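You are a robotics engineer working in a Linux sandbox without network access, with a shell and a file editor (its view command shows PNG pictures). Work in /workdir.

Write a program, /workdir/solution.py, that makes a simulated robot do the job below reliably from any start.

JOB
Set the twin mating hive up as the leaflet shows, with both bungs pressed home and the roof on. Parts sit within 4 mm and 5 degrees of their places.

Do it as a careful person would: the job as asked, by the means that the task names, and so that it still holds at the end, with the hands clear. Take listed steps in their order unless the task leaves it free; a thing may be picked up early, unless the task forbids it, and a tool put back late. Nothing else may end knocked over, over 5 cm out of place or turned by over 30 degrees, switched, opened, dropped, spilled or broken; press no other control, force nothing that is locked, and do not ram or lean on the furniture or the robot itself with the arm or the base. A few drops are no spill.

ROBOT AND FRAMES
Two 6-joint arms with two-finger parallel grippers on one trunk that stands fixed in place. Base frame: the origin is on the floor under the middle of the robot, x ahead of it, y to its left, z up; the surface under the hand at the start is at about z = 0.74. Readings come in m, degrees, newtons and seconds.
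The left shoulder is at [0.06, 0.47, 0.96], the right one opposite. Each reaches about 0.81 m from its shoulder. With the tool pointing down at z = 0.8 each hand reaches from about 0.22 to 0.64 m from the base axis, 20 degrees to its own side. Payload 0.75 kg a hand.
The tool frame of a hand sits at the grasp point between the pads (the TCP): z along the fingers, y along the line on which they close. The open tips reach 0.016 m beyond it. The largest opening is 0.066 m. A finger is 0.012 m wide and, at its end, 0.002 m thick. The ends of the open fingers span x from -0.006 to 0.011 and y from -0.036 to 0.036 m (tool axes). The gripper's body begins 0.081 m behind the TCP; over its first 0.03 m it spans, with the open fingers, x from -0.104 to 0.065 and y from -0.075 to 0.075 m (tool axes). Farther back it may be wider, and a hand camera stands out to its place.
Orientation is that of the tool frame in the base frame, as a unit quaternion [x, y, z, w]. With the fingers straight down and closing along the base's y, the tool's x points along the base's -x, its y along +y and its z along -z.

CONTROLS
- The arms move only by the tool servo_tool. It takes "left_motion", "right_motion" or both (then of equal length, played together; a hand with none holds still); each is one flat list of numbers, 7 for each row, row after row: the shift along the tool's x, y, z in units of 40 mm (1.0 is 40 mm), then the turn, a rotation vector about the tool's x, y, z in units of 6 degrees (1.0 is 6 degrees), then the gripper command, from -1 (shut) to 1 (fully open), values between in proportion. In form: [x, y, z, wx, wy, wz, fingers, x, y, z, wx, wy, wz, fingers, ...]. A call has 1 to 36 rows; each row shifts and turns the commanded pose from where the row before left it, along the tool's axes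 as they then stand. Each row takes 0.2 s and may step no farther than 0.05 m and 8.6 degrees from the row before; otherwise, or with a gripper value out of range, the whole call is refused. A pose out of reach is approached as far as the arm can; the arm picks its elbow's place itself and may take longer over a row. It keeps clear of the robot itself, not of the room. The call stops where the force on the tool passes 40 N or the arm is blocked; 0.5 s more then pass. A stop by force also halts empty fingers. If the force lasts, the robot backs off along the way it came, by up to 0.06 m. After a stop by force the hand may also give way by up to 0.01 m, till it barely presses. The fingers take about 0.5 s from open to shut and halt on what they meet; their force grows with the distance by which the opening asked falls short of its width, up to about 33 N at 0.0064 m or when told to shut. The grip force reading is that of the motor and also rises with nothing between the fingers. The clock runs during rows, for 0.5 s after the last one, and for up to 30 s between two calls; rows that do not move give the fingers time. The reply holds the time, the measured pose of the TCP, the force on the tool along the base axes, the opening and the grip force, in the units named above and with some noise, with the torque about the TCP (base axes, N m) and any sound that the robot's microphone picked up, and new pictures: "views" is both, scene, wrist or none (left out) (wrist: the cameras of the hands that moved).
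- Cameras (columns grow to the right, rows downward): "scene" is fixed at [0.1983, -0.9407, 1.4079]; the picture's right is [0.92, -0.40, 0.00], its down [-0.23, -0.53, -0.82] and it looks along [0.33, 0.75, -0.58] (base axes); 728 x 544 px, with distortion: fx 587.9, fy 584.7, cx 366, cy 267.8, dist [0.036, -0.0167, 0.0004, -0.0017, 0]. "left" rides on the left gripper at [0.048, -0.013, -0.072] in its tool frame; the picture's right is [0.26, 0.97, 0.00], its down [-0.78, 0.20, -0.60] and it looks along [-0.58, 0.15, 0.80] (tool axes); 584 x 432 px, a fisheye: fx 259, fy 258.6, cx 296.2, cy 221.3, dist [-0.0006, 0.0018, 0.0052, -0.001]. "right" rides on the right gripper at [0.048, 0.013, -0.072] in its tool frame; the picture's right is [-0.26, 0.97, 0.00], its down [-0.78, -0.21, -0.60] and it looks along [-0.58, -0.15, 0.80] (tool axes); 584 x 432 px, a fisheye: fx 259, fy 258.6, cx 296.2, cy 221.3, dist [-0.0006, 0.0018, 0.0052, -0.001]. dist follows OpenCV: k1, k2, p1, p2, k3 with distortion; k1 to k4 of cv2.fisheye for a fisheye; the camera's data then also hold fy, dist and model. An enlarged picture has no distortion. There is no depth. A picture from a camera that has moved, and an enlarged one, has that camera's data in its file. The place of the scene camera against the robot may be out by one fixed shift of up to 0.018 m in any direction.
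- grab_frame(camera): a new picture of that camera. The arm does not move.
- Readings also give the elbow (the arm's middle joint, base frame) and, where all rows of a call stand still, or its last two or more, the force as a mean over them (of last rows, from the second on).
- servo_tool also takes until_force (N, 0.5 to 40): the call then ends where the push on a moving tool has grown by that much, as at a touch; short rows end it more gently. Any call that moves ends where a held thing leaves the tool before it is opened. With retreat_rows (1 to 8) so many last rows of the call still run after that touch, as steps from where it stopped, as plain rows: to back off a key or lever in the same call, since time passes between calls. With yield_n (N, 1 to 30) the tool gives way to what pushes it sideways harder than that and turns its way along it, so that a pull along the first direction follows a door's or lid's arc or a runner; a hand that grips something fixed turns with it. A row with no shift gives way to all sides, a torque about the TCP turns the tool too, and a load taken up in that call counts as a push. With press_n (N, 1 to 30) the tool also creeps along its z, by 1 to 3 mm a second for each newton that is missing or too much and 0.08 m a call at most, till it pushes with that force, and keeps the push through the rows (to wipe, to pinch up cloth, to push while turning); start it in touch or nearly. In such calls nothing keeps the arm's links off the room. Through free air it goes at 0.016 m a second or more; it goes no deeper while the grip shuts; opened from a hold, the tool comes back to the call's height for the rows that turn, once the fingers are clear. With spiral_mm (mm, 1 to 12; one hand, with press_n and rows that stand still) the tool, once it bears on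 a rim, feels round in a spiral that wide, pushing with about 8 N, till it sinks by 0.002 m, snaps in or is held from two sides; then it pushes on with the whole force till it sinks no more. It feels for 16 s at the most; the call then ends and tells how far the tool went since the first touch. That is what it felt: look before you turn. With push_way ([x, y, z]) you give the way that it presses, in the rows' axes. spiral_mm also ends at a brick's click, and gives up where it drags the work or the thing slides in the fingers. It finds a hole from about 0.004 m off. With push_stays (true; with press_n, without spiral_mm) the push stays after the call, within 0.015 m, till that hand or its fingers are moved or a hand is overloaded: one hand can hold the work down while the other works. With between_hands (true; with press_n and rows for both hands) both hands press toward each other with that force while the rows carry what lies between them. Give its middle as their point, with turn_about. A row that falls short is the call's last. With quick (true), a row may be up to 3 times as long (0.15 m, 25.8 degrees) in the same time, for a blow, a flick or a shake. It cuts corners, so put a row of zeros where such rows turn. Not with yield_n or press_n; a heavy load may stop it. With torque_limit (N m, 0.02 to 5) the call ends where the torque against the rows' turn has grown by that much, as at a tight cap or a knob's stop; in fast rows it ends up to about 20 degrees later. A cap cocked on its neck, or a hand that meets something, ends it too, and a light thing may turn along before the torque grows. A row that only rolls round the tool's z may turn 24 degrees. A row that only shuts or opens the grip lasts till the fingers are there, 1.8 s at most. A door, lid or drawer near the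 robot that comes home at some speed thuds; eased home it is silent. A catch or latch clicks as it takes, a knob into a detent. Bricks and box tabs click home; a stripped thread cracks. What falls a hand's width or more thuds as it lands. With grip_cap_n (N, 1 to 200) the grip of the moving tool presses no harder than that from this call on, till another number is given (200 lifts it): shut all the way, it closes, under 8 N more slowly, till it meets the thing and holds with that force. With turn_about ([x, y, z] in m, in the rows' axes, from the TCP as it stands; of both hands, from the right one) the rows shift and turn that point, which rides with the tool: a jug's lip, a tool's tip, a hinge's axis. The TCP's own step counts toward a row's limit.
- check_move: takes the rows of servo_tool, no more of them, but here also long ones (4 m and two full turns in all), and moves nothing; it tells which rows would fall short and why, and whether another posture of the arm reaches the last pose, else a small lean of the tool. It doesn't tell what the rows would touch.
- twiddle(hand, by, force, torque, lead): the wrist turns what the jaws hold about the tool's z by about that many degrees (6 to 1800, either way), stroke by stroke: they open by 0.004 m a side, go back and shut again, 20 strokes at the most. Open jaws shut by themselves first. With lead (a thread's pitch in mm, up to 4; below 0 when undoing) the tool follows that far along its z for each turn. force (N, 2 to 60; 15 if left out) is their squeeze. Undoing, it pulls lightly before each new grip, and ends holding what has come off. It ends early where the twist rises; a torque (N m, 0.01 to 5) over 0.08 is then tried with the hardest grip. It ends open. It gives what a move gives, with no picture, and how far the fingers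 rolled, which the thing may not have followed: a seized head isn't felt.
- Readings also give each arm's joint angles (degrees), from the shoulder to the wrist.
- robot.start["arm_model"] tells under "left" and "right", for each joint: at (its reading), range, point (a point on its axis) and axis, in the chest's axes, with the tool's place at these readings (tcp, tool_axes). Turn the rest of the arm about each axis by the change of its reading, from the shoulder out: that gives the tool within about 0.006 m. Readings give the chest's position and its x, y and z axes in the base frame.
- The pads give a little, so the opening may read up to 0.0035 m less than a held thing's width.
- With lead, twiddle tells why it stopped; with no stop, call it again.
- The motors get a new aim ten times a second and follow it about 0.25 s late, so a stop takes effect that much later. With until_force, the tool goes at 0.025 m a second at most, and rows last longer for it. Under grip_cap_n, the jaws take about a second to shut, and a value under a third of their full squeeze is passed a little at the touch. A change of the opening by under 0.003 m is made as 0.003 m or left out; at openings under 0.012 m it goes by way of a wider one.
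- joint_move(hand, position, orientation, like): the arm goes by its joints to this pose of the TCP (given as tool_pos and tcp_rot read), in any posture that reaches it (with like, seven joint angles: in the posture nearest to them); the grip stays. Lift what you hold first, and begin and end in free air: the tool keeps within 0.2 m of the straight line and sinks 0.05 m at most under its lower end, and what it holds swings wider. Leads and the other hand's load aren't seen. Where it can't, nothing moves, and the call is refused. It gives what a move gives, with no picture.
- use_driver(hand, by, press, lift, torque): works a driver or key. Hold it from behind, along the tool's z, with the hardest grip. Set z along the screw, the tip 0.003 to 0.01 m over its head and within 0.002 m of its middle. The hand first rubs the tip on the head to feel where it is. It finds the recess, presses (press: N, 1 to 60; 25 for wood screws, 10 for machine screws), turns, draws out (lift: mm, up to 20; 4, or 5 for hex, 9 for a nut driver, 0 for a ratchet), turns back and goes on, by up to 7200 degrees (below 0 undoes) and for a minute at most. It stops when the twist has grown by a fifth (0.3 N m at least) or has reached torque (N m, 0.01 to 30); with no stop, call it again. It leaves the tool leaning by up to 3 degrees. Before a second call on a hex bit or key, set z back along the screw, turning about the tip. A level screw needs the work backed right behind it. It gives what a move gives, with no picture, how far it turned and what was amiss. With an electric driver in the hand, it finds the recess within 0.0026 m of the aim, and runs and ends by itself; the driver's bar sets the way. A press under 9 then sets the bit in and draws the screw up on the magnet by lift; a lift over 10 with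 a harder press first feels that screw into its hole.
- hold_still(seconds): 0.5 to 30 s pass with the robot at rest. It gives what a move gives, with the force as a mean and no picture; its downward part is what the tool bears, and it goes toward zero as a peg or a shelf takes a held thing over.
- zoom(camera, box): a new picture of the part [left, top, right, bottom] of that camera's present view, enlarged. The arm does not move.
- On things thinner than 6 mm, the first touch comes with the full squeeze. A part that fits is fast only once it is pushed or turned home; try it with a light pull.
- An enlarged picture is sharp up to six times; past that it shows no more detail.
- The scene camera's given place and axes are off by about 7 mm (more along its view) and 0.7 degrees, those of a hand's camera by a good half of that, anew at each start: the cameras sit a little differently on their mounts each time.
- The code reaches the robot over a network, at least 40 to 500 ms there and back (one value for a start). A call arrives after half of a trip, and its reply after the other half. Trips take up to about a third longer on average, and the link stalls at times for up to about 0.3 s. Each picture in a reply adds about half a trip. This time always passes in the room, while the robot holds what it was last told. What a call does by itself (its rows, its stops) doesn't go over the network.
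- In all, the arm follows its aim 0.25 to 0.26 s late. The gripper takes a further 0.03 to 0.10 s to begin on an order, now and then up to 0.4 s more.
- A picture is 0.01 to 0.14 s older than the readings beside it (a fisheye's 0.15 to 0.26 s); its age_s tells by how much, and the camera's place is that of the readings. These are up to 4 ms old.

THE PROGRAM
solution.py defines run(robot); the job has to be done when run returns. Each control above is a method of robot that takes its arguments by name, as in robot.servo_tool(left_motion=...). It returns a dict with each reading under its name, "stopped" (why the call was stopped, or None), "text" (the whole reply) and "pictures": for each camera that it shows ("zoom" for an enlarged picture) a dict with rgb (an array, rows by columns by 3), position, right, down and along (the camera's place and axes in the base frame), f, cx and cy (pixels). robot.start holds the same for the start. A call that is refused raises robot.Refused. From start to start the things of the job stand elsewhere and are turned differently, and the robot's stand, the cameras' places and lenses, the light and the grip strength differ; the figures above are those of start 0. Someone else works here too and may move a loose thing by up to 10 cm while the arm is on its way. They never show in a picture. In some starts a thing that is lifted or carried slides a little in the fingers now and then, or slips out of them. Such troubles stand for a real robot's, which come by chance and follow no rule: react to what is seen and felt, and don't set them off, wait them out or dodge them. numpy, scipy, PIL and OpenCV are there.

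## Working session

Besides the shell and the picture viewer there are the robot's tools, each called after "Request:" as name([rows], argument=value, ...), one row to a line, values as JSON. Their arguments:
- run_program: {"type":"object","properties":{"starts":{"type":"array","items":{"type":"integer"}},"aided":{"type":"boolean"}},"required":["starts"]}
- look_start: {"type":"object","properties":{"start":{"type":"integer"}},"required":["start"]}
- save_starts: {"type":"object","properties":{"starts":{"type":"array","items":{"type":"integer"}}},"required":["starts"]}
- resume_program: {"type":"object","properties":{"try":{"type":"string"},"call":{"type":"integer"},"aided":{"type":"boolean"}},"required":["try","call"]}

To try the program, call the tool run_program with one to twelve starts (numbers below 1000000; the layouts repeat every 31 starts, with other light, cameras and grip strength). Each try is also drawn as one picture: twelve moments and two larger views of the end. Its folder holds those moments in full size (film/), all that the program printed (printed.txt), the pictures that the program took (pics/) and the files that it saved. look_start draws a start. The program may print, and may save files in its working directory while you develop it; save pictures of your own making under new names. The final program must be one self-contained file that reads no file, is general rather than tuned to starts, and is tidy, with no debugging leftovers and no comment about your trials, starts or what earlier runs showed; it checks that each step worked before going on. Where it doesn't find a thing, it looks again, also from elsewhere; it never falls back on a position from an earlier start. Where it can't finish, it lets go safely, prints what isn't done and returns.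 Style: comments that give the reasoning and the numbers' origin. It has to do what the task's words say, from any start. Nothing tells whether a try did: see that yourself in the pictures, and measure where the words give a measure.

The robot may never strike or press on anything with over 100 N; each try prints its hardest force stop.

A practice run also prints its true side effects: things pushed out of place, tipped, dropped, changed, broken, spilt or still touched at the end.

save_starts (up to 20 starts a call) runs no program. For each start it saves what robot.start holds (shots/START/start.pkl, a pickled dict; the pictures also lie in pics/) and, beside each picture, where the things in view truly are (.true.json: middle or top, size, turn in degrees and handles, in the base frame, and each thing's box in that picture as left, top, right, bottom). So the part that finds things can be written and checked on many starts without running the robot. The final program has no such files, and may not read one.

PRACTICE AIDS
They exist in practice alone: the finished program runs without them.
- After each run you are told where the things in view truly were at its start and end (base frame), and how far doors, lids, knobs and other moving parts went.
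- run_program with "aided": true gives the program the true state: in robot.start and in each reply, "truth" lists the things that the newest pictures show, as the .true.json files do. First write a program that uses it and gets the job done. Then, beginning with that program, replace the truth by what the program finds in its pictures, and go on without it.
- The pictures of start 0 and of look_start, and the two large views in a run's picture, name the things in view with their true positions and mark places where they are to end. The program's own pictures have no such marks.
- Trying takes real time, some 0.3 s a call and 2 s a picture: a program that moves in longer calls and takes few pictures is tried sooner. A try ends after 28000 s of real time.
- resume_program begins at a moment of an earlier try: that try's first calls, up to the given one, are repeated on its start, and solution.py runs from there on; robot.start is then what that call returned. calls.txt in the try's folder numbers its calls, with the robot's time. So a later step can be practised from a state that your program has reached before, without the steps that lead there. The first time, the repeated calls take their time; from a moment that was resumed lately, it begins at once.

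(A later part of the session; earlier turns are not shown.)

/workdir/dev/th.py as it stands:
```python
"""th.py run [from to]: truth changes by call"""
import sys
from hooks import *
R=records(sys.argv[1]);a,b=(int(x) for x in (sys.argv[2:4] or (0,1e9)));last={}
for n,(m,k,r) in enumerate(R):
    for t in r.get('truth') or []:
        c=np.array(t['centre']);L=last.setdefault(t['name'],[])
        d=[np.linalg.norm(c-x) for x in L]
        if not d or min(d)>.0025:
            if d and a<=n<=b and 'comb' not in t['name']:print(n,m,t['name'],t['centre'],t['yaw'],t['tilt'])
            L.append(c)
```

View /workdir/runs/032_start43/film.png

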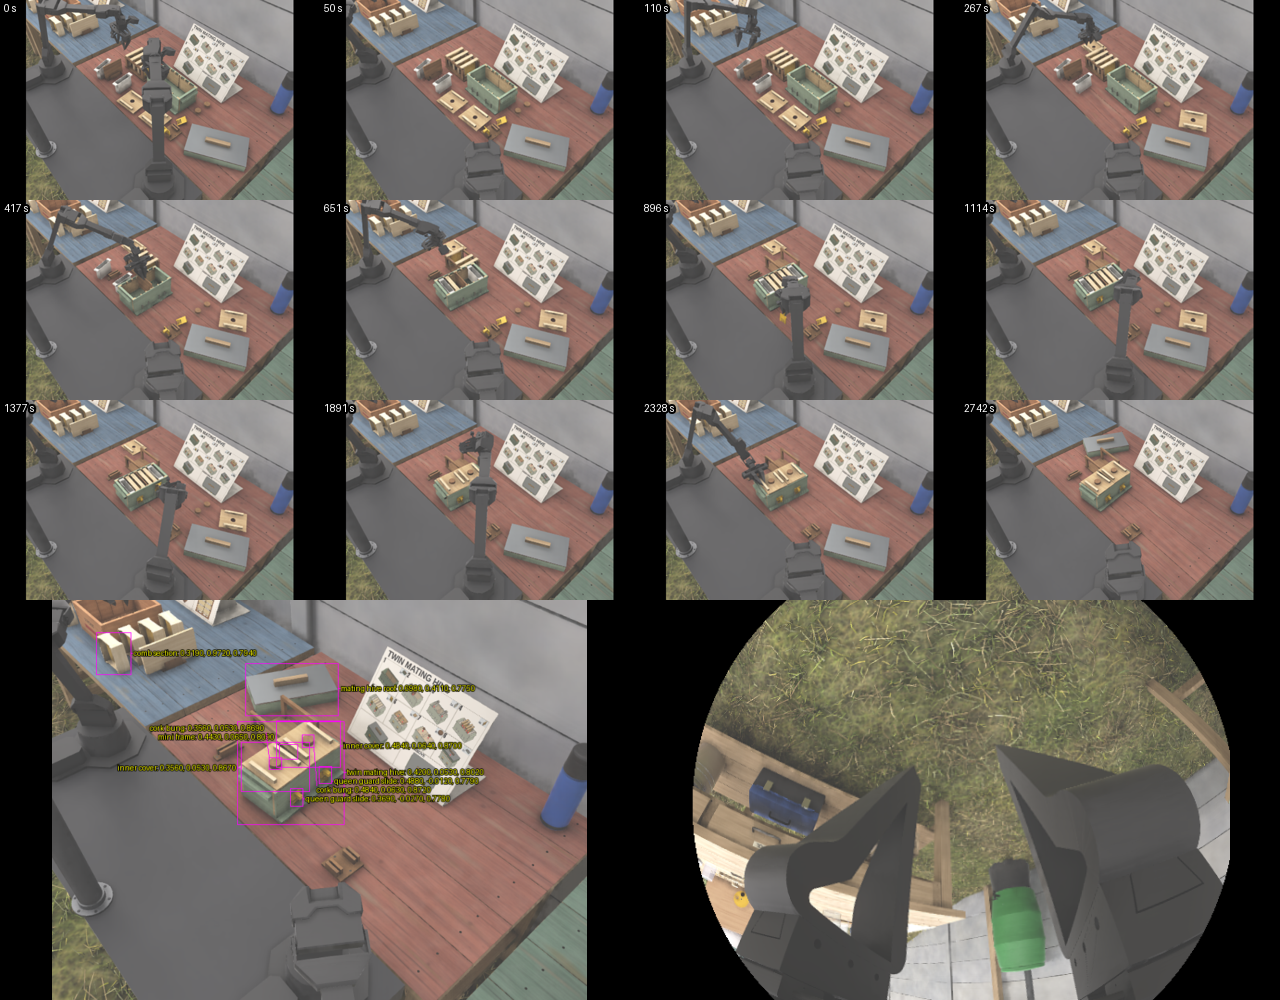

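```bash
cd /workdir && dev/seg 032_start43 200 249 | grep -v -E "track .* (frame|cover|feeder 2|divider|bung|slide|roof)|CHECKP" | cut -c1-140 | tail -52; python dev/th.py 032_start43 222 247 | cut -c1-80; cd dev; S=400 python ov.py 032_start43 231 233 236 238 242 248
```

```text
   track #215 left hive True s0.77/1.21 n376 s0.77/1.23 n377 d (-0.4 0.1 0.1) (0.0 0.1 0.0)
   track #215 left feeder 1 True s0.71/1.29 n450 s0.71/1.21 n450 d (-0.0 -0.0 -0.1) (-0.0 -0.1 0.0)
   track #216 scene hive True s0.83/1.64 n450 s0.84/1.63 n450 d (-0.0 -0.0 0.1) (0.0 -0.0 0.0)
   track #216 scene feeder 1 True s0.34/-0.74 n450 s0.78/1.33 n450 d (5.6 -2.6 3.9) (-2.0 -1.6 -1.1)
  watch #216 feeder 1 off(-1.2 -5.3 26.8)(-1.7 1.6 -1.2) sd(1. TRUE (-1 0 0)t0
    glide #217 miss(1.5 1.4 -1.7) 0.4 F(10 -6 -2)
    glide #218 miss(-1.3 -0.2 -0.5) 0.3 F(9 -6 -2)
    glide #219 miss(-1.2 -0.6 1.8) 0.2 F(-5 5 -0)
    glide #220 miss(0.8 1.1 -0.1) 0.3 F(-7 4 -1)
    glide #221 miss(0.9 1.1 0.3) 0.3 F(0 -1 -2)
    glide #222 miss(-0.1 -1.6 -1.6) 0.4 F(8 -6 -1)
   track #223 left hive True s0.80/1.32 n339 s0.80/1.31 n339 d (-0.1 0.0 -0.1) (0.1 0.1 -0.0)
   track #223 left feeder 1 True s0.74/1.13 n450 s0.72/1.30 n450 d (-3.2 2.1 -1.6) (0.7 0.5 0.6)
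  watch #223 feeder 1 off(1.8 1.2 18.7)(0.5 -1.0 0.6) sd(0.4 0 TRUE (-1 0 0)t0
    glide #224 miss(-0.8 1.0 1.1) 0.3 F(-6 5 -1)
    glide #225 miss(0.6 0.1 -0.7) 0.2 F(-7 5 -1)
   track #226 left hive True s0.78/1.20 n352 s0.78/1.20 n352 d (-0.0 0.3 -0.0) (0.1 0.0 0.0)
   track #226 left feeder 1 True s0.74/1.12 n450 s0.69/1.23 n450 d (-0.5 0.1 0.2) (0.2 0.3 0.3)
  watch #226 feeder 1 off(0.5 0.2 19.4)(0.0 -0.2 0.3) sd(0.3 0 TRUE (-1 0 0)t0
    glide #227 miss(-0.6 -0.5 1.1) 0.2 F(-6 6 -0)
    glide #228 miss(0.6 -2.9 5.1) 0.7 F(-0 0 4)
    press(2,) swayTrue
      #229 moved(-0.6 2.0 -4.4) F(6 -5 3) off(-0.0 -1.3 9.7)(-0.7 -0.1 -0.2) sd(0.
    glide #230 miss(0.0 1.1 -5.2) 0.7 F(-6 4 6)
   track #231 left hive True s0.70/0.96 n318 s0.70/0.94 n319 d (0.4 0.3 -0.4) (0.1 -0.1 0.0)
   track #231 left feeder 1 True s0.81/1.17 n450 s0.72/1.24 n450 d (0.3 -0.0 -0.0) (0.1 -0.1 0.0)
   track #232 scene hive True s0.88/1.86 n450 d (-0.0 -0.0 0.0) (-0.0 -0.0 0.0)
   track #232 scene feeder 1 True s0.60/0.72 n432 s0.69/0.90 n427 d (-0.1 -0.1 -0.0) (-0.2 -0.3 0.2)
  watch #232 feeder 1 off(-0.3 1.2 -0.5)(0.2 0.1 -0.1) sd(0.2  TRUE (-1 0 0)t0
 LETGO #232 q(-37 47 59 -21 64 -122) F(-6 4 6) w31.0
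    glide #234 miss(-4.5 2.9 -17.3) 2.4 F(10 -8 -7)
    glide #235 miss(-4.8 6.2 -27.0) 3.5 F(5 -6 -10)
  (before check off(-0.3 1.2 -0.5)(0.2 0.1 -0.1) sd(1.5
   track #236 left hive True s0.05/-1.92 n285 s0.66/0.71 n281 d (-5.8 24.9 0.5) (0.1 0.1 0.7)
   vote #236 left feeder 1 1 s0.84/1.49 n450 s0.84/1.55 n450 s0.84/1.51 n450
   track #237 scene hive True s0.88/1.82 n450 d (0.1 0.3 0.1) (0.0 0.0 0.0)
   vote #237 scene feeder 1 1 s0.75/1.13 n443 s0.74/1.18 n407 s0.77/1.19 n404
   track #237 left feeder 1 True s0.84/1.49 n450 s0.84/1.49 n450 d (-0.7 0.8 0.3) (1.1 -0.3 -0.1)
   track #237 scene feeder 1 True s0.78/1.16 n440 s0.75/1.12 n443 d (-0.3 -0.1 0.0) (-0.3 0.2 -0.0)
 CHECK #237 feeder 1 off(0.0 0.9 0.2)(-0.1 -0.8 -0.1) sd(0.3 0.2 0.3)(0.1 0.2 0.1) TRUE (-1 0 0)t0
   track #238 scene hive True s0.58/0.14 n450 s0.61/0.26 n450 d (-0.1 -0.1 0.0) (-0.0 -0.0 -0.0)
REACH #238 left frame 3 pinch(0 0 87) w22 tilt23 err(1 1 -0) yaw-0 tilt0/0
   nudge left (0 0 24)
    glide #240 miss(-6.3 -1.7 -16.7) 1.7 F(5 -7 -13)
    glide #241 miss(0.8 3.4 -9.3) 1.4 F(10 -9 -15)
    glide #242 miss(1.7 3.3 -10.5) 1.0 F(20 -15 -14)
  STOP #243 stopped in row 4 (left hand): the arm was blocked (hand on something outside); the commanded pose is now the measured one
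TROUBLE #243 the left arm stopped: stopped in row 4 (left hand): the arm was blocked (hand on something outside); the commanded pose is now 
    glide #246 miss(0.3 2.0 -11.0) 1.2 F(1 -2 -2)
    glide #247 miss(-0.1 2.0 -12.3) 1.4 F(1 -1 -3)
   track #248 scene hive True s0.24/-1.29 n450 s0.50/-0.21 n450 s0.50/-0.25 n450 d (7.6 9.1 -0.0) (0.0 -0.0 -6.1)
REACH #248 left frame 2 pinch(0 0 87) w22 tilt23 err(1 1 -0) yaw-0 tilt0/0
225 servo_tool mini feeder [0.492, 0.039, 0.829] -90.0 1
228 servo_tool mini feeder [0.493, 0.036, 0.823] -91.0 0
229 servo_tool mini feeder [0.492, 0.036, 0.82] -90.0 3
230 servo_tool mini feeder [0.492, 0.04, 0.809] -91.0 0
234 servo_tool twin mating hive [0.396, 0.036, 0.797] 1.0 0
234 servo_tool divider [0.395, 0.046, 0.802] 91.0 0
234 servo_tool mini feeder [0.491, 0.049, 0.809] -89.0 0
234 servo_tool mini feeder [0.299, 0.045, 0.809] -89.0 0
235 servo_tool twin mating hive [0.391, 0.055, 0.798] 0.0 0
235 servo_tool divider [0.391, 0.065, 0.802] 90.0 0
235 servo_tool mini feeder [0.486, 0.066, 0.81] -90.0 0
235 servo_tool mini feeder [0.295, 0.065, 0.809] -90.0 0
240 servo_tool twin mating hive [0.385, 0.061, 0.803] -5.0 2
240 servo_tool divider [0.385, 0.071, 0.808] 85.0 2
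240 servo_tool mini feeder [0.479, 0.065, 0.819] -95.0 0
240 servo_tool mini feeder [0.289, 0.078, 0.811] -95.0 2
241 servo_tool twin mating hive [0.393, 0.07, 0.806] -6.0 4
241 servo_tool divider [0.394, 0.079, 0.811] 84.0 4
241 servo_tool mini feeder [0.487, 0.071, 0.826] -96.0 2
241 servo_tool mini feeder [0.297, 0.089, 0.811] -96.0 4
243 servo_tool mini feeder [0.486, 0.071, 0.823] -95.0 1
245 servo_tool twin mating hive [0.395, 0.068, 0.803] -5.0 2
245 servo_tool divider [0.396, 0.077, 0.807] 85.0 2
245 servo_tool mini feeder [0.491, 0.071, 0.819] -95.0 3
245 servo_tool mini feeder [0.301, 0.086, 0.812] -96.0 2
246 servo_tool twin mating hive [0.397, 0.066, 0.802] -5.0 3
246 servo_tool divider [0.398, 0.075, 0.807] 85.0 3
246 servo_tool mini feeder [0.493, 0.067, 0.814] -95.0 3
246 servo_tool mini feeder [0.303, 0.083, 0.814] -95.0 3
```

View /workdir/v/a.png

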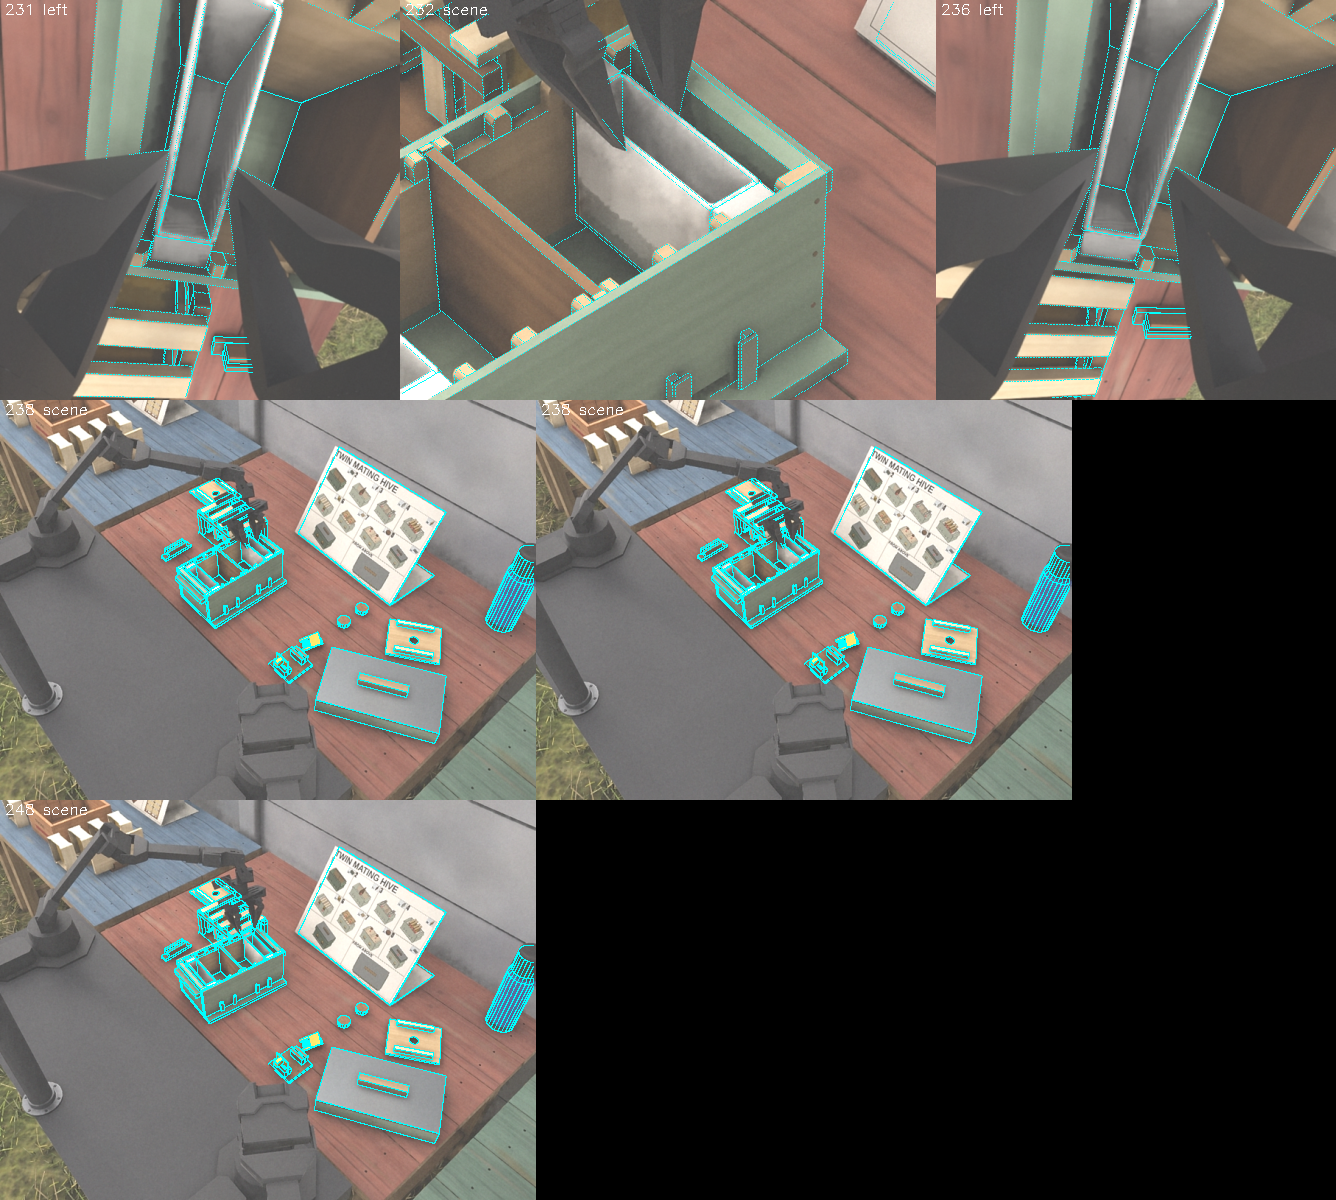

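```bash
cd /workdir && cp -r src bak/src_032 && ls runs | tail -15 && wc -l src/* && cat src/85_fitting.py
```

```text
030_start39
030_start41
030_start49
031_start31
031_start35
031_start37
031_start39
031_start42
031_start45
032_start33
032_start38
032_start40
032_start43
032_start44
032_start46
    14 src/00_head.py
    95 src/10_geometry.py
   206 src/20_shapes.py
   142 src/30_arms.py
   136 src/35_grips.py
    93 src/40_belief.py
   232 src/50_vision.py
   178 src/60_world.py
   179 src/62_search.py
   207 src/64_looking.py
   281 src/70_motion.py
   127 src/75_seeking.py
   393 src/80_handling.py
   270 src/85_fitting.py
   175 src/88_siting.py
   134 src/90_job.py
  2862 total


# ---------------------------------------------------------------------------------------------
# Setting the parts into the hive.
# ---------------------------------------------------------------------------------------------

# Each part has a narrows on its way down: the height over its seat at which it would first touch,
# the height by which it is through, the level of the edge that has to enter, and how exactly that
# is lined up (mm).
NARROWS = {"divider": (105, 92, 0, 0.8), "feeder": (13, 8, 73, 1), "frame": (13, 8, 83, 1), "slide": (32, 3, 0, 0.8),
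           "cover": (4.5, 2, 0, 1), "bung": (6, 3.2, 0, 0.8), "roof": (17, 3, 0, 1.2)}
SETTING_ROOM = 0.009    # plans leave room for the fingers to open this much, about twice what they need
PRESSES = 3             # how often a bung is pressed without a snap


def sweep(offset, radius):
    """Shifts that lead to a place and twice round it."""
    angles = np.linspace(0, 4 * np.pi, 17)[1:, None] if radius else np.zeros((3, 1))
    circle = np.c_[np.cos(angles), np.sin(angles), 0 * angles] * radius * np.minimum(angles / np.pi, 1)
    return np.vstack([np.outer([1 / 3, 2 / 3, 1], offset), offset + circle, offset])


class Fitter(Handler):
    def __init__(self, robot):
        super().__init__(robot)
        self.regrasps, self.presses, self.snapped = collections.Counter(), collections.Counter(), set()

    # ---- choosing ----

    def setting_costs(self, hand, kind, tools, openings, names, loose=(), leeway=0.0):
        """For each hold the cost of its best free seat, and that seat."""
        # Any turn of a bung is as good as another: its holds cover them all, a single hold needs them all.
        turns = likenesses(kind)[:1 if kind == "bung" and len(tools) > 1 else None]
        seats = [Seat(base, local @ turned) for base, local in self.free_seats(kind) for turned in turns]
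        costs = np.array([self.rate(hand, shift(z=DROP[kind]) @ self.seat_pose(seat) @ tools, openings, HOVER[kind], names, loose, leeway)
                          for seat in seats])
        return costs.min(0), [seats[index] for index in costs.argmin(0)]

    def values(self, kind, loose=()):
        """For each hand and hold: what it still costs to get a part into a seat; and the best such setting."""
        grips, values, settings = self.grips[kind], {}, []
        names = [name for name in self.around() if kind_of(name) != kind or name in self.seated]
        tools, openings = grips.tools[grips.fit], grips.widths[grips.fit] + SETTING_ROOM
        for hand in HANDS:
            values[hand] = np.full(len(grips.tools), np.inf)
            costs, seats = self.setting_costs(hand, kind, tools, openings, names, loose)
            values[hand][grips.fit], best = costs, np.argmin(costs)
            settings.append((costs[best], self.seat_pose(seats[best]) @ tools[best], openings[best]))
        if kind == "bung":
            values = {hand: np.resize(value.reshape(len(likenesses(kind)), -1).min(0), len(value)) for hand, value in values.items()}
        for _ in range(2):
            values = {hand: np.minimum(values[hand], (grips.passing_costs + values[OTHER_HAND[hand]] + grips.costs).min(1))
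                      for hand in HANDS}
        return values, min(settings, key=lambda setting: setting[0])

    def regrasp_costs(self, name, tools, values):
        """What it costs to go on from some holds by putting a part down on the bench first."""
        grips, costs = self.grips[kind_of(name)], np.full(len(tools), np.inf)
        for tilt in RESTS.get(kind_of(name), ()):
            M = lying(self.nodes[name].shape, turn(0, tilt * DEG))
            onward = min((value + grips.costs)[grips.off_bench(M)].min() for value in values.values())
            costs = np.minimum(costs, onward + np.maximum(-clearance(M @ tools, grips.probes, []), 0) / (3 * MM))
        # The bench may have no spot that helps, so this way is trusted less each time.
        return costs + REGRASP + 6 * self.regrasps[name]

    def fetch(self, kind):
        """Takes a part of a kind, or something that is in its way; False if no hand can reach its seats."""
        values, (cost, *_) = self.values(kind)
        if not np.isfinite(cost):
            cost, tool, opening = self.values(kind, self.loose())[1]
            blockers = self.in_the_way(tool, opening, self.loose())
            if not np.isfinite(cost) or not blockers:
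                return False
            self.pick_up_any(blockers)
            return True
        names, plans = [name for name in self.unseated() if kind_of(name) == kind], []
        # One that lies amiss in the hive comes first.
        amiss = [name for name in names if ground_gap(self.footprint(name), self.footprint("hive")) < -0.01]
        for name in amiss or names:
            regrasps = self.regrasp_costs(name, self.grips[kind].tools, values)
            plans.append(self.plan_taking(name, {hand: np.minimum(values[hand], regrasps) for hand in HANDS}, self.loose(name)))
        self.pick_up(min(plans, key=lambda plan: plan.cost))
        return True

    def deliver(self, hand):
        """Sets a held part in its seat, or else brings it into a better hold."""
        arm = self.arms[hand]
        kind, held = kind_of(arm.load), inverse(self.nodes[arm.load].local)
        # A hold never comes out quite as planned, so it is judged more mildly than plans are.
        (cost,), (seat,) = self.setting_costs(hand, kind, held[None], arm.width + 3 * MM, self.around(), leeway=3 * DEG)
        cost += 9 * arm.attempts
        if cost > 8:
            values = self.values(kind)[0]
            passing, (regrasp,) = self.passing_costs(hand, values), self.regrasp_costs(arm.load, held[None], values)
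            if passing.min() < min(cost - 3, regrasp):
                return self.pass_on(hand, passing)
            if regrasp < cost or not np.isfinite(cost):
                self.regrasps[arm.load] += 1
                return self.put_down(hand, values)
        arm.attempts += 1
        self.set_in(hand, arm.load, seat)

    # ---- setting ----

    def off_seat(self, name, seat, M=None):
        """How far a part's middle lies off a seat, and its turn; a bung may be turned any way about its axis."""
        M, centre = inverse(self.pose(seat.base)) @ (self.pose(name) if M is None else M), self.nodes[name].shape.centre
        turned = Rotation.from_matrix(M[:3, :3] @ seat.local[:3, :3].T).as_rotvec()
        return apply(M, centre) - apply(seat.local, centre), turned * [1, 1, kind_of(name) != "bung"]

    def watch(self, hand, name, seat, scene=False):
        """Looks at a held part and its seat together; through the scene camera too where the part hides its seat."""
        bases = sorted({"hive", seat.base}, reverse=True)
        if not self.inspect(hand, name, *bases)["hive"]:
            self.miss_none({"hive": self.look("scene", [*bases, name], self.corners(name, "hive"))["hive"]})
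        elif scene:
            self.look("scene", [*bases, name], self.corners(name))

    def aim(self, name, seat, height):
        M = shift(z=height) @ self.seat_pose(seat)
        if kind_of(name) == "slide":
            # A slide is lined up a little off the wall.  It then leans its lower edge on the wall,
            # which leads it into the 4 mm slot, and it comes upright as it goes in.
            lean, nearer = (np.interp(height / MM, (12, 28, 36, 41), values) for values in ((0, 5, 5, 5), (0, 2, 2, -2.5)))
            M = M @ pose(turn(0, lean * DEG), nearer * MM * Y_AXIS)
        return M @ inverse(self.nodes[name].local)

    def line_up(self, hand, name, seat, height, point, within):
        """Moves and looks in turn until a look finds nothing more to correct."""
        for attempt in range(4):
            self.settle(hand, self.aim(name, seat, height), within, point=point)
            self.watch(hand, name, seat, scene=not attempt)
            if self.settle(hand, self.aim(name, seat, height), 1.4 * within, point=point, tries=0, height=7 * MM):
                return

    def lower(self, hand, name, seat, touch, through, point):
        """Lowers a part through a narrows in short steps.  If it catches, it is pushed lightly, drawn to its place and swayed."""
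        def height():
            return self.miss(hand, self.aim(name, seat, 0), point)[0][2]

        self.glide(hand, self.aim(name, seat, min(touch + 4 * MM, height() - 2 * MM)), CREEP, point)
        self.glide(hand, self.aim(name, seat, max(touch - 4 * MM, 0)), CREEP, point)
        self.anchor(hand)
        stalls = 0
        for _ in range(10):
            before = height()
            if before < through or stalls == 3:
                break
            if before < touch - 2.5 * MM and not stalls:
                self.glide(hand, self.aim(name, seat, max(through - 3.5 * MM, before - 9 * MM)), CREEP, point, afresh=True)
            else:
                # Under the push the hand follows sideways by only about three quarters.
                off = self.miss(hand, self.aim(name, seat, before), point)[0] * [1, 1, 0]
                self.press(hand, 2, sway=sweep(-1.3 * off, (0, 2, 3.5)[stalls] * MM))
            stalls = 0 if height() < before - 1.2 * MM else stalls + 1
        return height() < through

    def set_in(self, hand, name, seat):
        kind, self.heard = kind_of(name), ""
        self.rest(OTHER_HAND[hand])
        self.travel(hand, self.aim(name, seat, HOVER[kind]))
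        self.watch(hand, name, seat)
        touch, through, level, within = np.array(NARROWS[kind]) * MM
        if DROP[kind]:
            # Up to its lugs a hanging part has 8 mm of room all round.
            self.settle(hand, self.aim(name, seat, HOVER[kind]), 3 * MM, height=0.015)
        for _ in range(3):
            point = apply(self.nodes[name].local, level * UP)
            self.line_up(hand, name, seat, touch + LINE_UP, point, within)
            sunk = self.lower(hand, name, seat, touch, through, point)
            # The hand also sinks where the part turns between the fingers instead of going in.
            self.watch(hand, name, seat, scene=True)
            off, turned = self.off_seat(name, seat)
            if np.linalg.norm(turned) > 10 * DEG:
                raise Trouble(f"the {name} has turned in the fingers")
            if off[2] + 0.6 * np.linalg.norm(turned[:2]) * self.nodes[name].shape.radius < through + (3 if sunk else 1) * MM:
                break
        else:
            raise Trouble(f"the {name} does not go in")
        if kind == "divider":
            for height in (0.06, 0.03, 0.008):
                self.glide(hand, self.aim(name, seat, height), CREEP, afresh=True)
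            self.press(hand, 4, rows=8)
        self.presses[name] = 0
        self.snapped.discard(name)
        self.assume_seated(name, seat)
        self.let_go(hand, seat.base)
        self.note_snap(name)

    def note_snap(self, name):
        if "snap" in self.heard:
            self.snapped.add(name)

    def press_home(self, name):
        """Pushes on the middle of a bung with shut fingers, as upright as either arm can hold them."""
        tools = leaning(self.rng, 3000) @ pose(p=-FINGERTIP)
        tools[:, :3, 3] += apply(self.pose(name), self.nodes[name].shape.high * UP)
        costs = {hand: self.rate(hand, tools, 0, 0.03, self.around(name)) + 25 * (1 + tools[:, 2, 2])
                 + 0.3 * gap(self.pose(hand), tools)[1] for hand in HANDS}
        hand, self.heard = min(HANDS, key=lambda hand: costs[hand].min()), ""
        if np.isinf(costs[hand].min()):
            raise Trouble(f"no hand can press the {name}")
        self.touch_down(hand, name, inverse(self.pose(name)) @ tools[np.argmin(costs[hand])])
        self.presses[name] += 1
        self.unchecked.append(name)
        try:
            self.bear_down(hand, 30)        # the firmest push that such a fit may need
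        finally:
            self.note_snap(name)
        self.nudge(hand, 0.03 * UP)
        self.set_opening(hand, 0.05)

    # ---- checking ----

    def fits(self, name, seat, M=None):
        """The job allows 4 mm and 5 degrees; the rest is left for the error of seeing."""
        off, turned = self.off_seat(name, seat, M)
        return np.linalg.norm(off) < 3.6 * MM and abs(off[2]) < 3 * MM and np.linalg.norm(turned) < 4 * DEG

    def vote(self, picture, name, seat):
        """1 if a picture shows a part in its seat, -1 if it shows it elsewhere or not at all, 0 if it cannot tell."""
        self.add(name, seat.base, seat.local, SEATED_PLAY, self.nodes[name].shape)
        there = self.match(picture, name)
        if there.count < 25:
            return 0
        # What hangs in the hive does not roll; only its shaded sides would seem to say so.
        play = spread(3, [0.3, 3, 3]) if kind_of(name) in ("divider", "feeder", "frame") else FREE_PLAY
        other = max((self.match(picture, name, scale * play) for scale in (1, 4)),
                    key=lambda match: match.score if match.count > 0.6 * there.count else -np.inf)
        best = other if other.count > 0.6 * there.count and other.score > there.score + 0.4 else there
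        if best.support < SURE:
            return -int(there.count > 60)
        return (1 if best.support > 0.6 else 0) if self.fits(name, seat, best.view @ best.seen) else -1

    def check_seat(self, name):
        """Looks whether a part sits right; where the first pictures do not agree that it does, a close view decides."""
        seat, left, pictures, votes = self.seated[name], self.nodes[name].local, [], []

        def consult(camera):
            pictures.append(self.shoot(camera, self.corners(name) if camera == "scene" else None))
            self.track(pictures[-1], "hive")
            if seat.base != "hive":
                self.track(pictures[-1], seat.base)
            votes.append(self.vote(pictures[-1], name, seat))

        for camera in (*(hand for hand in HANDS if not self.at_rest(hand)), "scene"):
            consult(camera)
        if min(votes) < 0 or not any(votes):
            self.miss_none(self.look("scene", ["hive"], self.corners("hive")))
            hand = self.close_up(name)
            if hand:
                consult(hand)
                votes[-1] *= 1.5
        good = sum(votes) >= 0
        self.add(name, seat.base, *((seat.local, SEATED_PLAY) if good else (left, FREE_PLAY)), self.nodes[name].shape)
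        self.nodes[name].play = SEATED_PLAY if good else FREE_PLAY
        seen = [self.track(picture, name) for picture, vote in zip(pictures, votes) if vote > 0 or not good]
        self.unseat(name)
        if good:
            self.seated[name] = seat
        else:
            self.miss_none({name: any(seen)})
            raise Trouble(f"the {name} does not sit right")

    def audit(self, kinds):
        """Looks again at parts that were set before; any that seems amiss is then checked."""
        picture = self.shoot("scene", self.corners("hive"))
        self.miss_none({"hive": self.track(picture, "hive")})
        self.unchecked += [name for name, seat in self.seated.items() if kind_of(name) in kinds
                           and (self.track(picture, name) is False or not self.fits(name, seat))]
```

```bash
cd /workdir && cat src/70_motion.py
```

```text
# ---------------------------------------------------------------------------------------------
# Moving.  The joints stick: each one follows only once its command has crossed a band of friction.
# The program keeps count of where in that band each command stands and crosses it when a joint
# has to turn round; what is left it takes out by the readings.
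# ---------------------------------------------------------------------------------------------

SAG = np.radians([0, 2.1, 1, 2, 0.4, 0])                        # reading less command in the band's middle, per metre of lever
SMALLEST_STEP = np.radians([0.03, 0.06, 0.08, 0.3, 0.3, 0.3])     # the wrist's joints move in jerks of this size
FAST, SLOW, CREEP = 0.03, 0.012, 0.004                          # metres in one row of 0.2 s
DRAWN_IN = np.radians([0, -20, 110, 0, 70, 0])
STIFFNESS = np.array([43, 265, 227, 10, 37, 10])                # N m per radian, from pushing with the fingertips
STAND_OFF = 0.015       # a long move ends up to a centimetre off its aim, so it ends this far from all things


def take_up(slack, before, after):
    """Where the commands stand in their bands after the joints have moved."""
    # Half of each band, a little under its measure; the shoulder's grows with its load.
    band = np.radians([0.1, 0.28 + 0.92 * wrist_reach(after), 0.22, 0.1, 0.12, 0.1])
    return np.clip(slack + 2 * band * (after - before) / SMALLEST_STEP, -band, band)


class Trouble(Exception):
    """A step did not go as planned."""


class Mover(Looker):
    def __init__(self, robot):
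        super().__init__(robot)
        for arm in self.arms.values():
            arm.slack, arm.fingers, arm.load = np.zeros(6), 1.0, None
            self.anchor(arm.hand)
            arm.resting = self.resting_posture(arm.hand)

    # ---- room for the hands ----

    def hand_probes(self, opening):
        return hand_probes(self.robot_shapes, opening)

    def load_probes(self, name, held):
        points = apply(held, self.nodes[name].shape.probes)
        return np.c_[points, np.zeros(len(points))]

    def around(self, *without):
        """The things that no hand holds."""
        return [name for name in self.things if name not in (*without, *(arm.load for arm in self.arms.values()))]

    def solids(self, names):
        return [(self.nodes[name].shape, self.pose(name)) for name in names] + [(self.robot_shapes["mount"], np.eye(4))]

    def hand_bodies(self, tool, opening):
        parts = self.robot_shapes
        return ([(parts[side], tool @ shift(y=side * opening / 2)) for side in (-1, 1)]
                + [(parts["palm"], tool), (parts["camera"], tool)])

    def arm_bodies(self, hand):
        arm = self.arms[hand]
        found = self.hand_bodies(self.pose(hand), arm.opening) + [(self.robot_shapes["forearm"], links(arm.angles, hand)[3])]
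        return found + ([(self.nodes[arm.load].shape, self.pose(arm.load))] if arm.load else [])

    # ---- single calls ----

    def command_for(self, hand, angles):
        """The commanded angles at which the joints read these ones, in free air."""
        return angles + self.arms[hand].slack - SAG * levers(angles, hand)

    def anchor(self, hand):
        """The robot does not tell its command, and a sum of rows drifts; in free air the readings give it."""
        self.arms[hand].command = forward(self.command_for(hand, self.arms[hand].angles), hand)

    def send(self, hand, commands, fingers=None, **options):
        """Plays commanded poses; two still rows at the end let the arm come to rest before a picture."""
        arm = self.arms[hand]
        commands = np.concatenate([[arm.command], commands, [commands[-1]] * 2])
        steps = difference(commands[:-1], commands[1:]) / np.repeat([40 * MM, 6 * DEG], 3)
        fingers = np.broadcast_to(arm.fingers if fingers is None else fingers, len(steps))
        rows, arm.fingers = np.c_[steps, fingers], fingers[-1]
        for first in range(0, len(rows), 36):
            part = rows[first:first + 36]
            reply = self.robot.servo_tool(**{f"{hand}_motion": part.ravel().tolist()}, **options)
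            self.note(reply)
            arm.command = commands[first + len(part)]
            short = [key for key in reply if "out of reach" in key]
            if reply["stopped"] or short:
                self.anchor(hand)
                raise Trouble(f"the {hand} arm stopped: {reply['stopped'] or reply[short[0]]}")
        return reply

    def play(self, hand, path, pace, afresh=False):
        """Leads the readings along a path of joint angles, starting and ending softly.

        afresh: the command's lead over the readings, as left by pressing on something, is given up.
        """
        arm = self.arms[hand]
        path = np.vstack([arm.angles, path])
        tools = forward(path, hand)
        distances, angles = gap(tools[:-1], tools[1:])
        turning = np.maximum(angles, abs(np.diff(path, axis=0)).max(1)) / (5 * DEG * np.sqrt(pace / FAST))
        rows = np.r_[0, np.cumsum(np.maximum(distances / pace, turning) + 1e-9)]
        speeds = np.arange(1.0, np.ceil(rows[-1] + min(rows[-1], 2)) + 1)
        speeds = np.minimum(np.minimum(speeds, speeds[::-1]), 3)
        done = np.cumsum(speeds) / speeds.sum()
        wanted = np.stack([np.interp(done * rows[-1], rows, joint) for joint in path.T], 1)
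        lead = solve(arm.command, hand) - self.command_for(hand, arm.angles)
        commands, before = [], arm.angles
        for share, angles in zip(done, wanted):
            arm.slack = take_up(arm.slack, before, angles)
            commands.append(self.command_for(hand, angles) + (1 - afresh * share) * lead)
            before = angles
        self.send(hand, forward(np.array(commands), hand))

    def set_opening(self, hand, opening):
        self.send(hand, [self.arms[hand].command], np.clip(2 * opening / FULL_OPENING - 1, -1, 1))

    # ---- short, exact moves ----

    def glide(self, hand, tool, pace=SLOW, point=PINCH, afresh=False):
        """Takes the hand to a true pose, with a point of it going straight."""
        arm = self.arms[hand]
        goal = self.reading_for(hand, tool)
        change = solve(goal, hand) - arm.angles
        if (change + arm.angles < LOWEST - 8 * DEG).any() or (change + arm.angles > HIGHEST + 8 * DEG).any():
            raise Trouble(f"the {hand} arm cannot reach that far")
        # Wrist joints with less than a jerk to go stay put; the big joints bring the point to its place.
        change[3:][abs(change[3:]) < SMALLEST_STEP[3:]] = 0
        about = pose(p=point)
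        for _ in range(2):
            angles = arm.angles + change
            slope = adjoint(inverse(about))[:3] @ jacobian(angles, hand)[:, :3]
            change[:3] += np.linalg.solve(slope, difference(forward(angles, hand) @ about, goal @ about)[:3])
        goal = forward(arm.angles + change, hand)
        count = 2 + int(gap(arm.read, goal)[0] / 0.02 + gap(arm.read, goal)[1] / (10 * DEG))
        path = solve(blend(arm.read @ about, goal @ about, np.linspace(0, 1, count)[1:]) @ inverse(about), hand)
        self.play(hand, path, pace, afresh)

    def miss(self, hand, tool, point=PINCH):
        """How far a point of the hand lies off its place, in the base's axes, and the hand's turn off its own."""
        now = self.pose(hand)
        return apply(now, point) - apply(tool, point), gap(now, tool)[1]

    def settle(self, hand, tool, within, pace=SLOW, point=PINCH, tries=6, height=5 * MM):
        """Glides to a pose and corrects until the point is within a distance of its place.

        The shoulder's wide band of friction makes the height coarser than the rest, so a height
        that is near enough is left alone.
        """
        for attempt in range(tries + 1):
            off, angle = self.miss(hand, tool, point)
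            if np.linalg.norm(off[:2]) < within and abs(off[2]) < height and angle < 0.6 * DEG + within / 0.25:
                return True
            if attempt < tries:
                self.glide(hand, shift(z=off[2] * (abs(off[2]) < 0.7 * height)) @ tool, pace, point)
        return False

    def nudge(self, hand, offset):
        """Shifts the hand straight.  After a push the first part of the way only takes the push off."""
        goal = pose(p=offset) @ self.pose(hand)
        for _ in range(5):
            self.glide(hand, goal, afresh=True)
            self.anchor(hand)
            if self.miss(hand, goal)[0] @ unit(offset) > -6 * MM:
                return
        raise Trouble(f"the {hand} hand does not come free")

    def press(self, hand, force, rows=6, sway=None, way=-UP):
        """Lets the hand sink until it pushes with a force; sway lists shifts to go through meanwhile."""
        arm = self.arms[hand]
        before, shifts = arm.angles, np.zeros((rows, 3)) if sway is None else sway
        self.send(hand, pose(p=shifts) @ arm.command, press_n=force, push_way=(way @ arm.read[:3, :3]).tolist())
        arm.slack = take_up(arm.slack, before, arm.angles)
        self.anchor(hand)

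    def bear_down(self, hand, force):
        """Pushes straight down with the fingertips.  The soft joints give way sideways, so the command goes askew."""
        arm = self.arms[hand]
        slope = arm.read[:3, :3] @ adjoint(pose(p=-FINGERTIP))[:3] @ jacobian(arm.angles, hand)
        way = unit(slope / STIFFNESS @ slope.T @ -UP)
        # A stop by force only means that the push was firm enough.
        with contextlib.suppress(Trouble):
            self.press(hand, force * -way[2], rows=12, way=way)
        self.nudge(hand, -0.025 * way)

    # ---- long moves ----

    def ways(self, hand, start, end):
        """Joint paths between two postures, the plainest first."""
        count = 4 + int(abs(end - start).max() / (4 * DEG))
        shares = np.linspace(0, 1, count)[:, None]
        straight = start + (end - start) * shares
        # With the arm's own turn taken out, the hand can turn about one axis: a load then stays level.
        first, last = (turn(2, -angles[0]) @ forward(angles, hand)[:3, :3] for angles in (start, end))
        spin = Rotation.from_matrix(last @ first.T).as_rotvec()
        wrists = links(straight, hand)[4][:, :3, 3]
        for lift in (0, 0.04, 0.08, 0.14):
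            raised = wrists + lift * np.minimum(4 * np.minimum(shares, 1 - shares), 1) * UP
            turns = [turn(2, straight[:, 0]) @ Rotation.from_rotvec(shares * vector).as_matrix() @ first
                     for vector in (spin, spin - 2 * np.pi * unit(spin))]
            for R in turns + [forward(straight, hand)[:, :3, :3]]:
                path = solve(pose(R, raised) @ shift(z=HAND_LENGTH), hand)
                if (abs(np.diff(path, axis=0)).max() < 25 * DEG and (path > LOWEST - 8 * DEG).all()
                        and (path < HIGHEST + 8 * DEG).all()):
                    yield path
            if not lift:
                yield straight

    def surroundings(self, hand):
        """The probes of a hand and its load, and all that they have to keep clear of."""
        arm = self.arms[hand]
        probes = self.hand_probes(arm.opening)
        if arm.load:
            probes = np.vstack([probes, self.load_probes(arm.load, self.nodes[arm.load].local)])
        return probes, self.solids(self.around()) + self.arm_bodies(OTHER_HAND[hand])

    def way_out(self, hand, tool, room):
        """The shortest straight shift that gives a hand at a pose that much room, or the most there is."""
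        ways = unit(np.vstack([UP, -tool[:3, 2], COMPASS[::12] + 0.4 * UP]))
        lengths = np.arange(0, 0.1, 0.008)
        offsets = ways[:, None] * lengths[:, None]
        tools = pose(p=offsets) @ tool
        rooms = clearance(tools, *self.surroundings(hand))
        costs = lengths + 8 * np.maximum(room - rooms, 0) + 0.01 * (np.arange(len(ways)) > 1)[:, None]
        # On its way the hand must not get into anything, nor out of reach.
        barred = (rooms < min(rooms[0, 0], 3 * MM) - 1.5 * MM) | np.isinf(strain(solve(tools, hand), 7 * DEG))
        costs[:, 1:][np.cumsum(barred[:, 1:], axis=1) > 0] = np.inf
        return offsets.reshape(-1, 3)[np.argmin(costs)]

    def route(self, hand, start, end):
        """A path that is as clear of everything as its two ends allow, or None."""
        probes, obstacles = self.surroundings(hand)
        error = inverse(self.arms[hand].read) @ self.pose(hand)
        for path in self.ways(hand, start, end):
            tools = forward(path, hand) @ error
            start_off, end_off = (np.linalg.norm(tools[:, :3, 3] - tools[i, :3, 3], axis=1) for i in (0, -1))
            # Under way, the hand may be a centimetre lower than it is told.
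            sinking = np.minimum(np.minimum(start_off, end_off) / 12, 0.01)
            room = np.minimum(*(clearance(pose(p=np.outer(share * sinking, -UP)) @ tools, probes, obstacles) for share in (0, 1)))
            if (room > np.minimum(np.minimum(start_off / 6 + room[0], end_off / 6 + room[-1]) - 3 * MM, 0.018)).all():
                return path
        return None

    def travel(self, hand, tool):
        """Takes the hand, and what it holds, through free air to a little over a true pose."""
        offset = self.way_out(hand, self.pose(hand), 0.6 * STAND_OFF)
        if offset.any():
            self.nudge(hand, offset)
        tool = shift(z=0.007) @ tool
        tool = pose(p=self.way_out(hand, tool, STAND_OFF)) @ tool
        start, end = self.arms[hand].angles, solve(self.reading_for(hand, tool), hand)
        path = self.route(hand, start, end)
        # Otherwise the arm draws in and rises, swings, and reaches out again.
        for height in (0.5, 1.0):
            if path is None:
                drawn = [np.r_[angles[0], angles[1:3] + height * (DRAWN_IN - angles)[1:3], angles[3:]] for angles in (start, end)]
                legs = [self.route(hand, a, b) for a, b in itertools.pairwise([start, *drawn, end])]
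                path = np.vstack(legs) if all(leg is not None for leg in legs) else None
        if path is None:
            raise Trouble(f"the {hand} arm finds no free way")
        self.play(hand, path, FAST, afresh=True)
        self.anchor(hand)

    def resting_posture(self, hand):
        """The arm turned outwards, so that it hides as little of the bench from the scene camera as it can."""
        view, parts = self.pose("scene camera"), self.robot_shapes
        spots = np.stack(np.meshgrid(np.linspace(0.24, 0.8, 20), np.linspace(-0.7, 0.6, 40), TABLE_Z), -1).reshape(-1, 3)
        rays = apply(inverse(view), spots)

        def hidden(angles):
            frames = links(angles, hand)
            bodies = [(parts["upper arm"], frames[1]), (parts["forearm"], frames[3])] + self.hand_bodies(frames[6], FULL_OPENING)
            return np.sum(trace(bodies, view, rays)[1] >= 0) + 3 * abs(angles[0])

        return min((np.radians([-SIDE[hand] * waist, lean, elbow, 0, 60, 0]) for waist in (45, 70, 90, 110, 125)
                    for lean, elbow in ((-20, 110), (15, 90), (-45, 135))), key=hidden)

    def at_rest(self, hand):
        return abs(self.arms[hand].angles - self.arms[hand].resting).max() < 12 * DEG

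    def rest(self, hand):
        if not self.at_rest(hand):
            self.travel(hand, forward(self.arms[hand].resting, hand))
```

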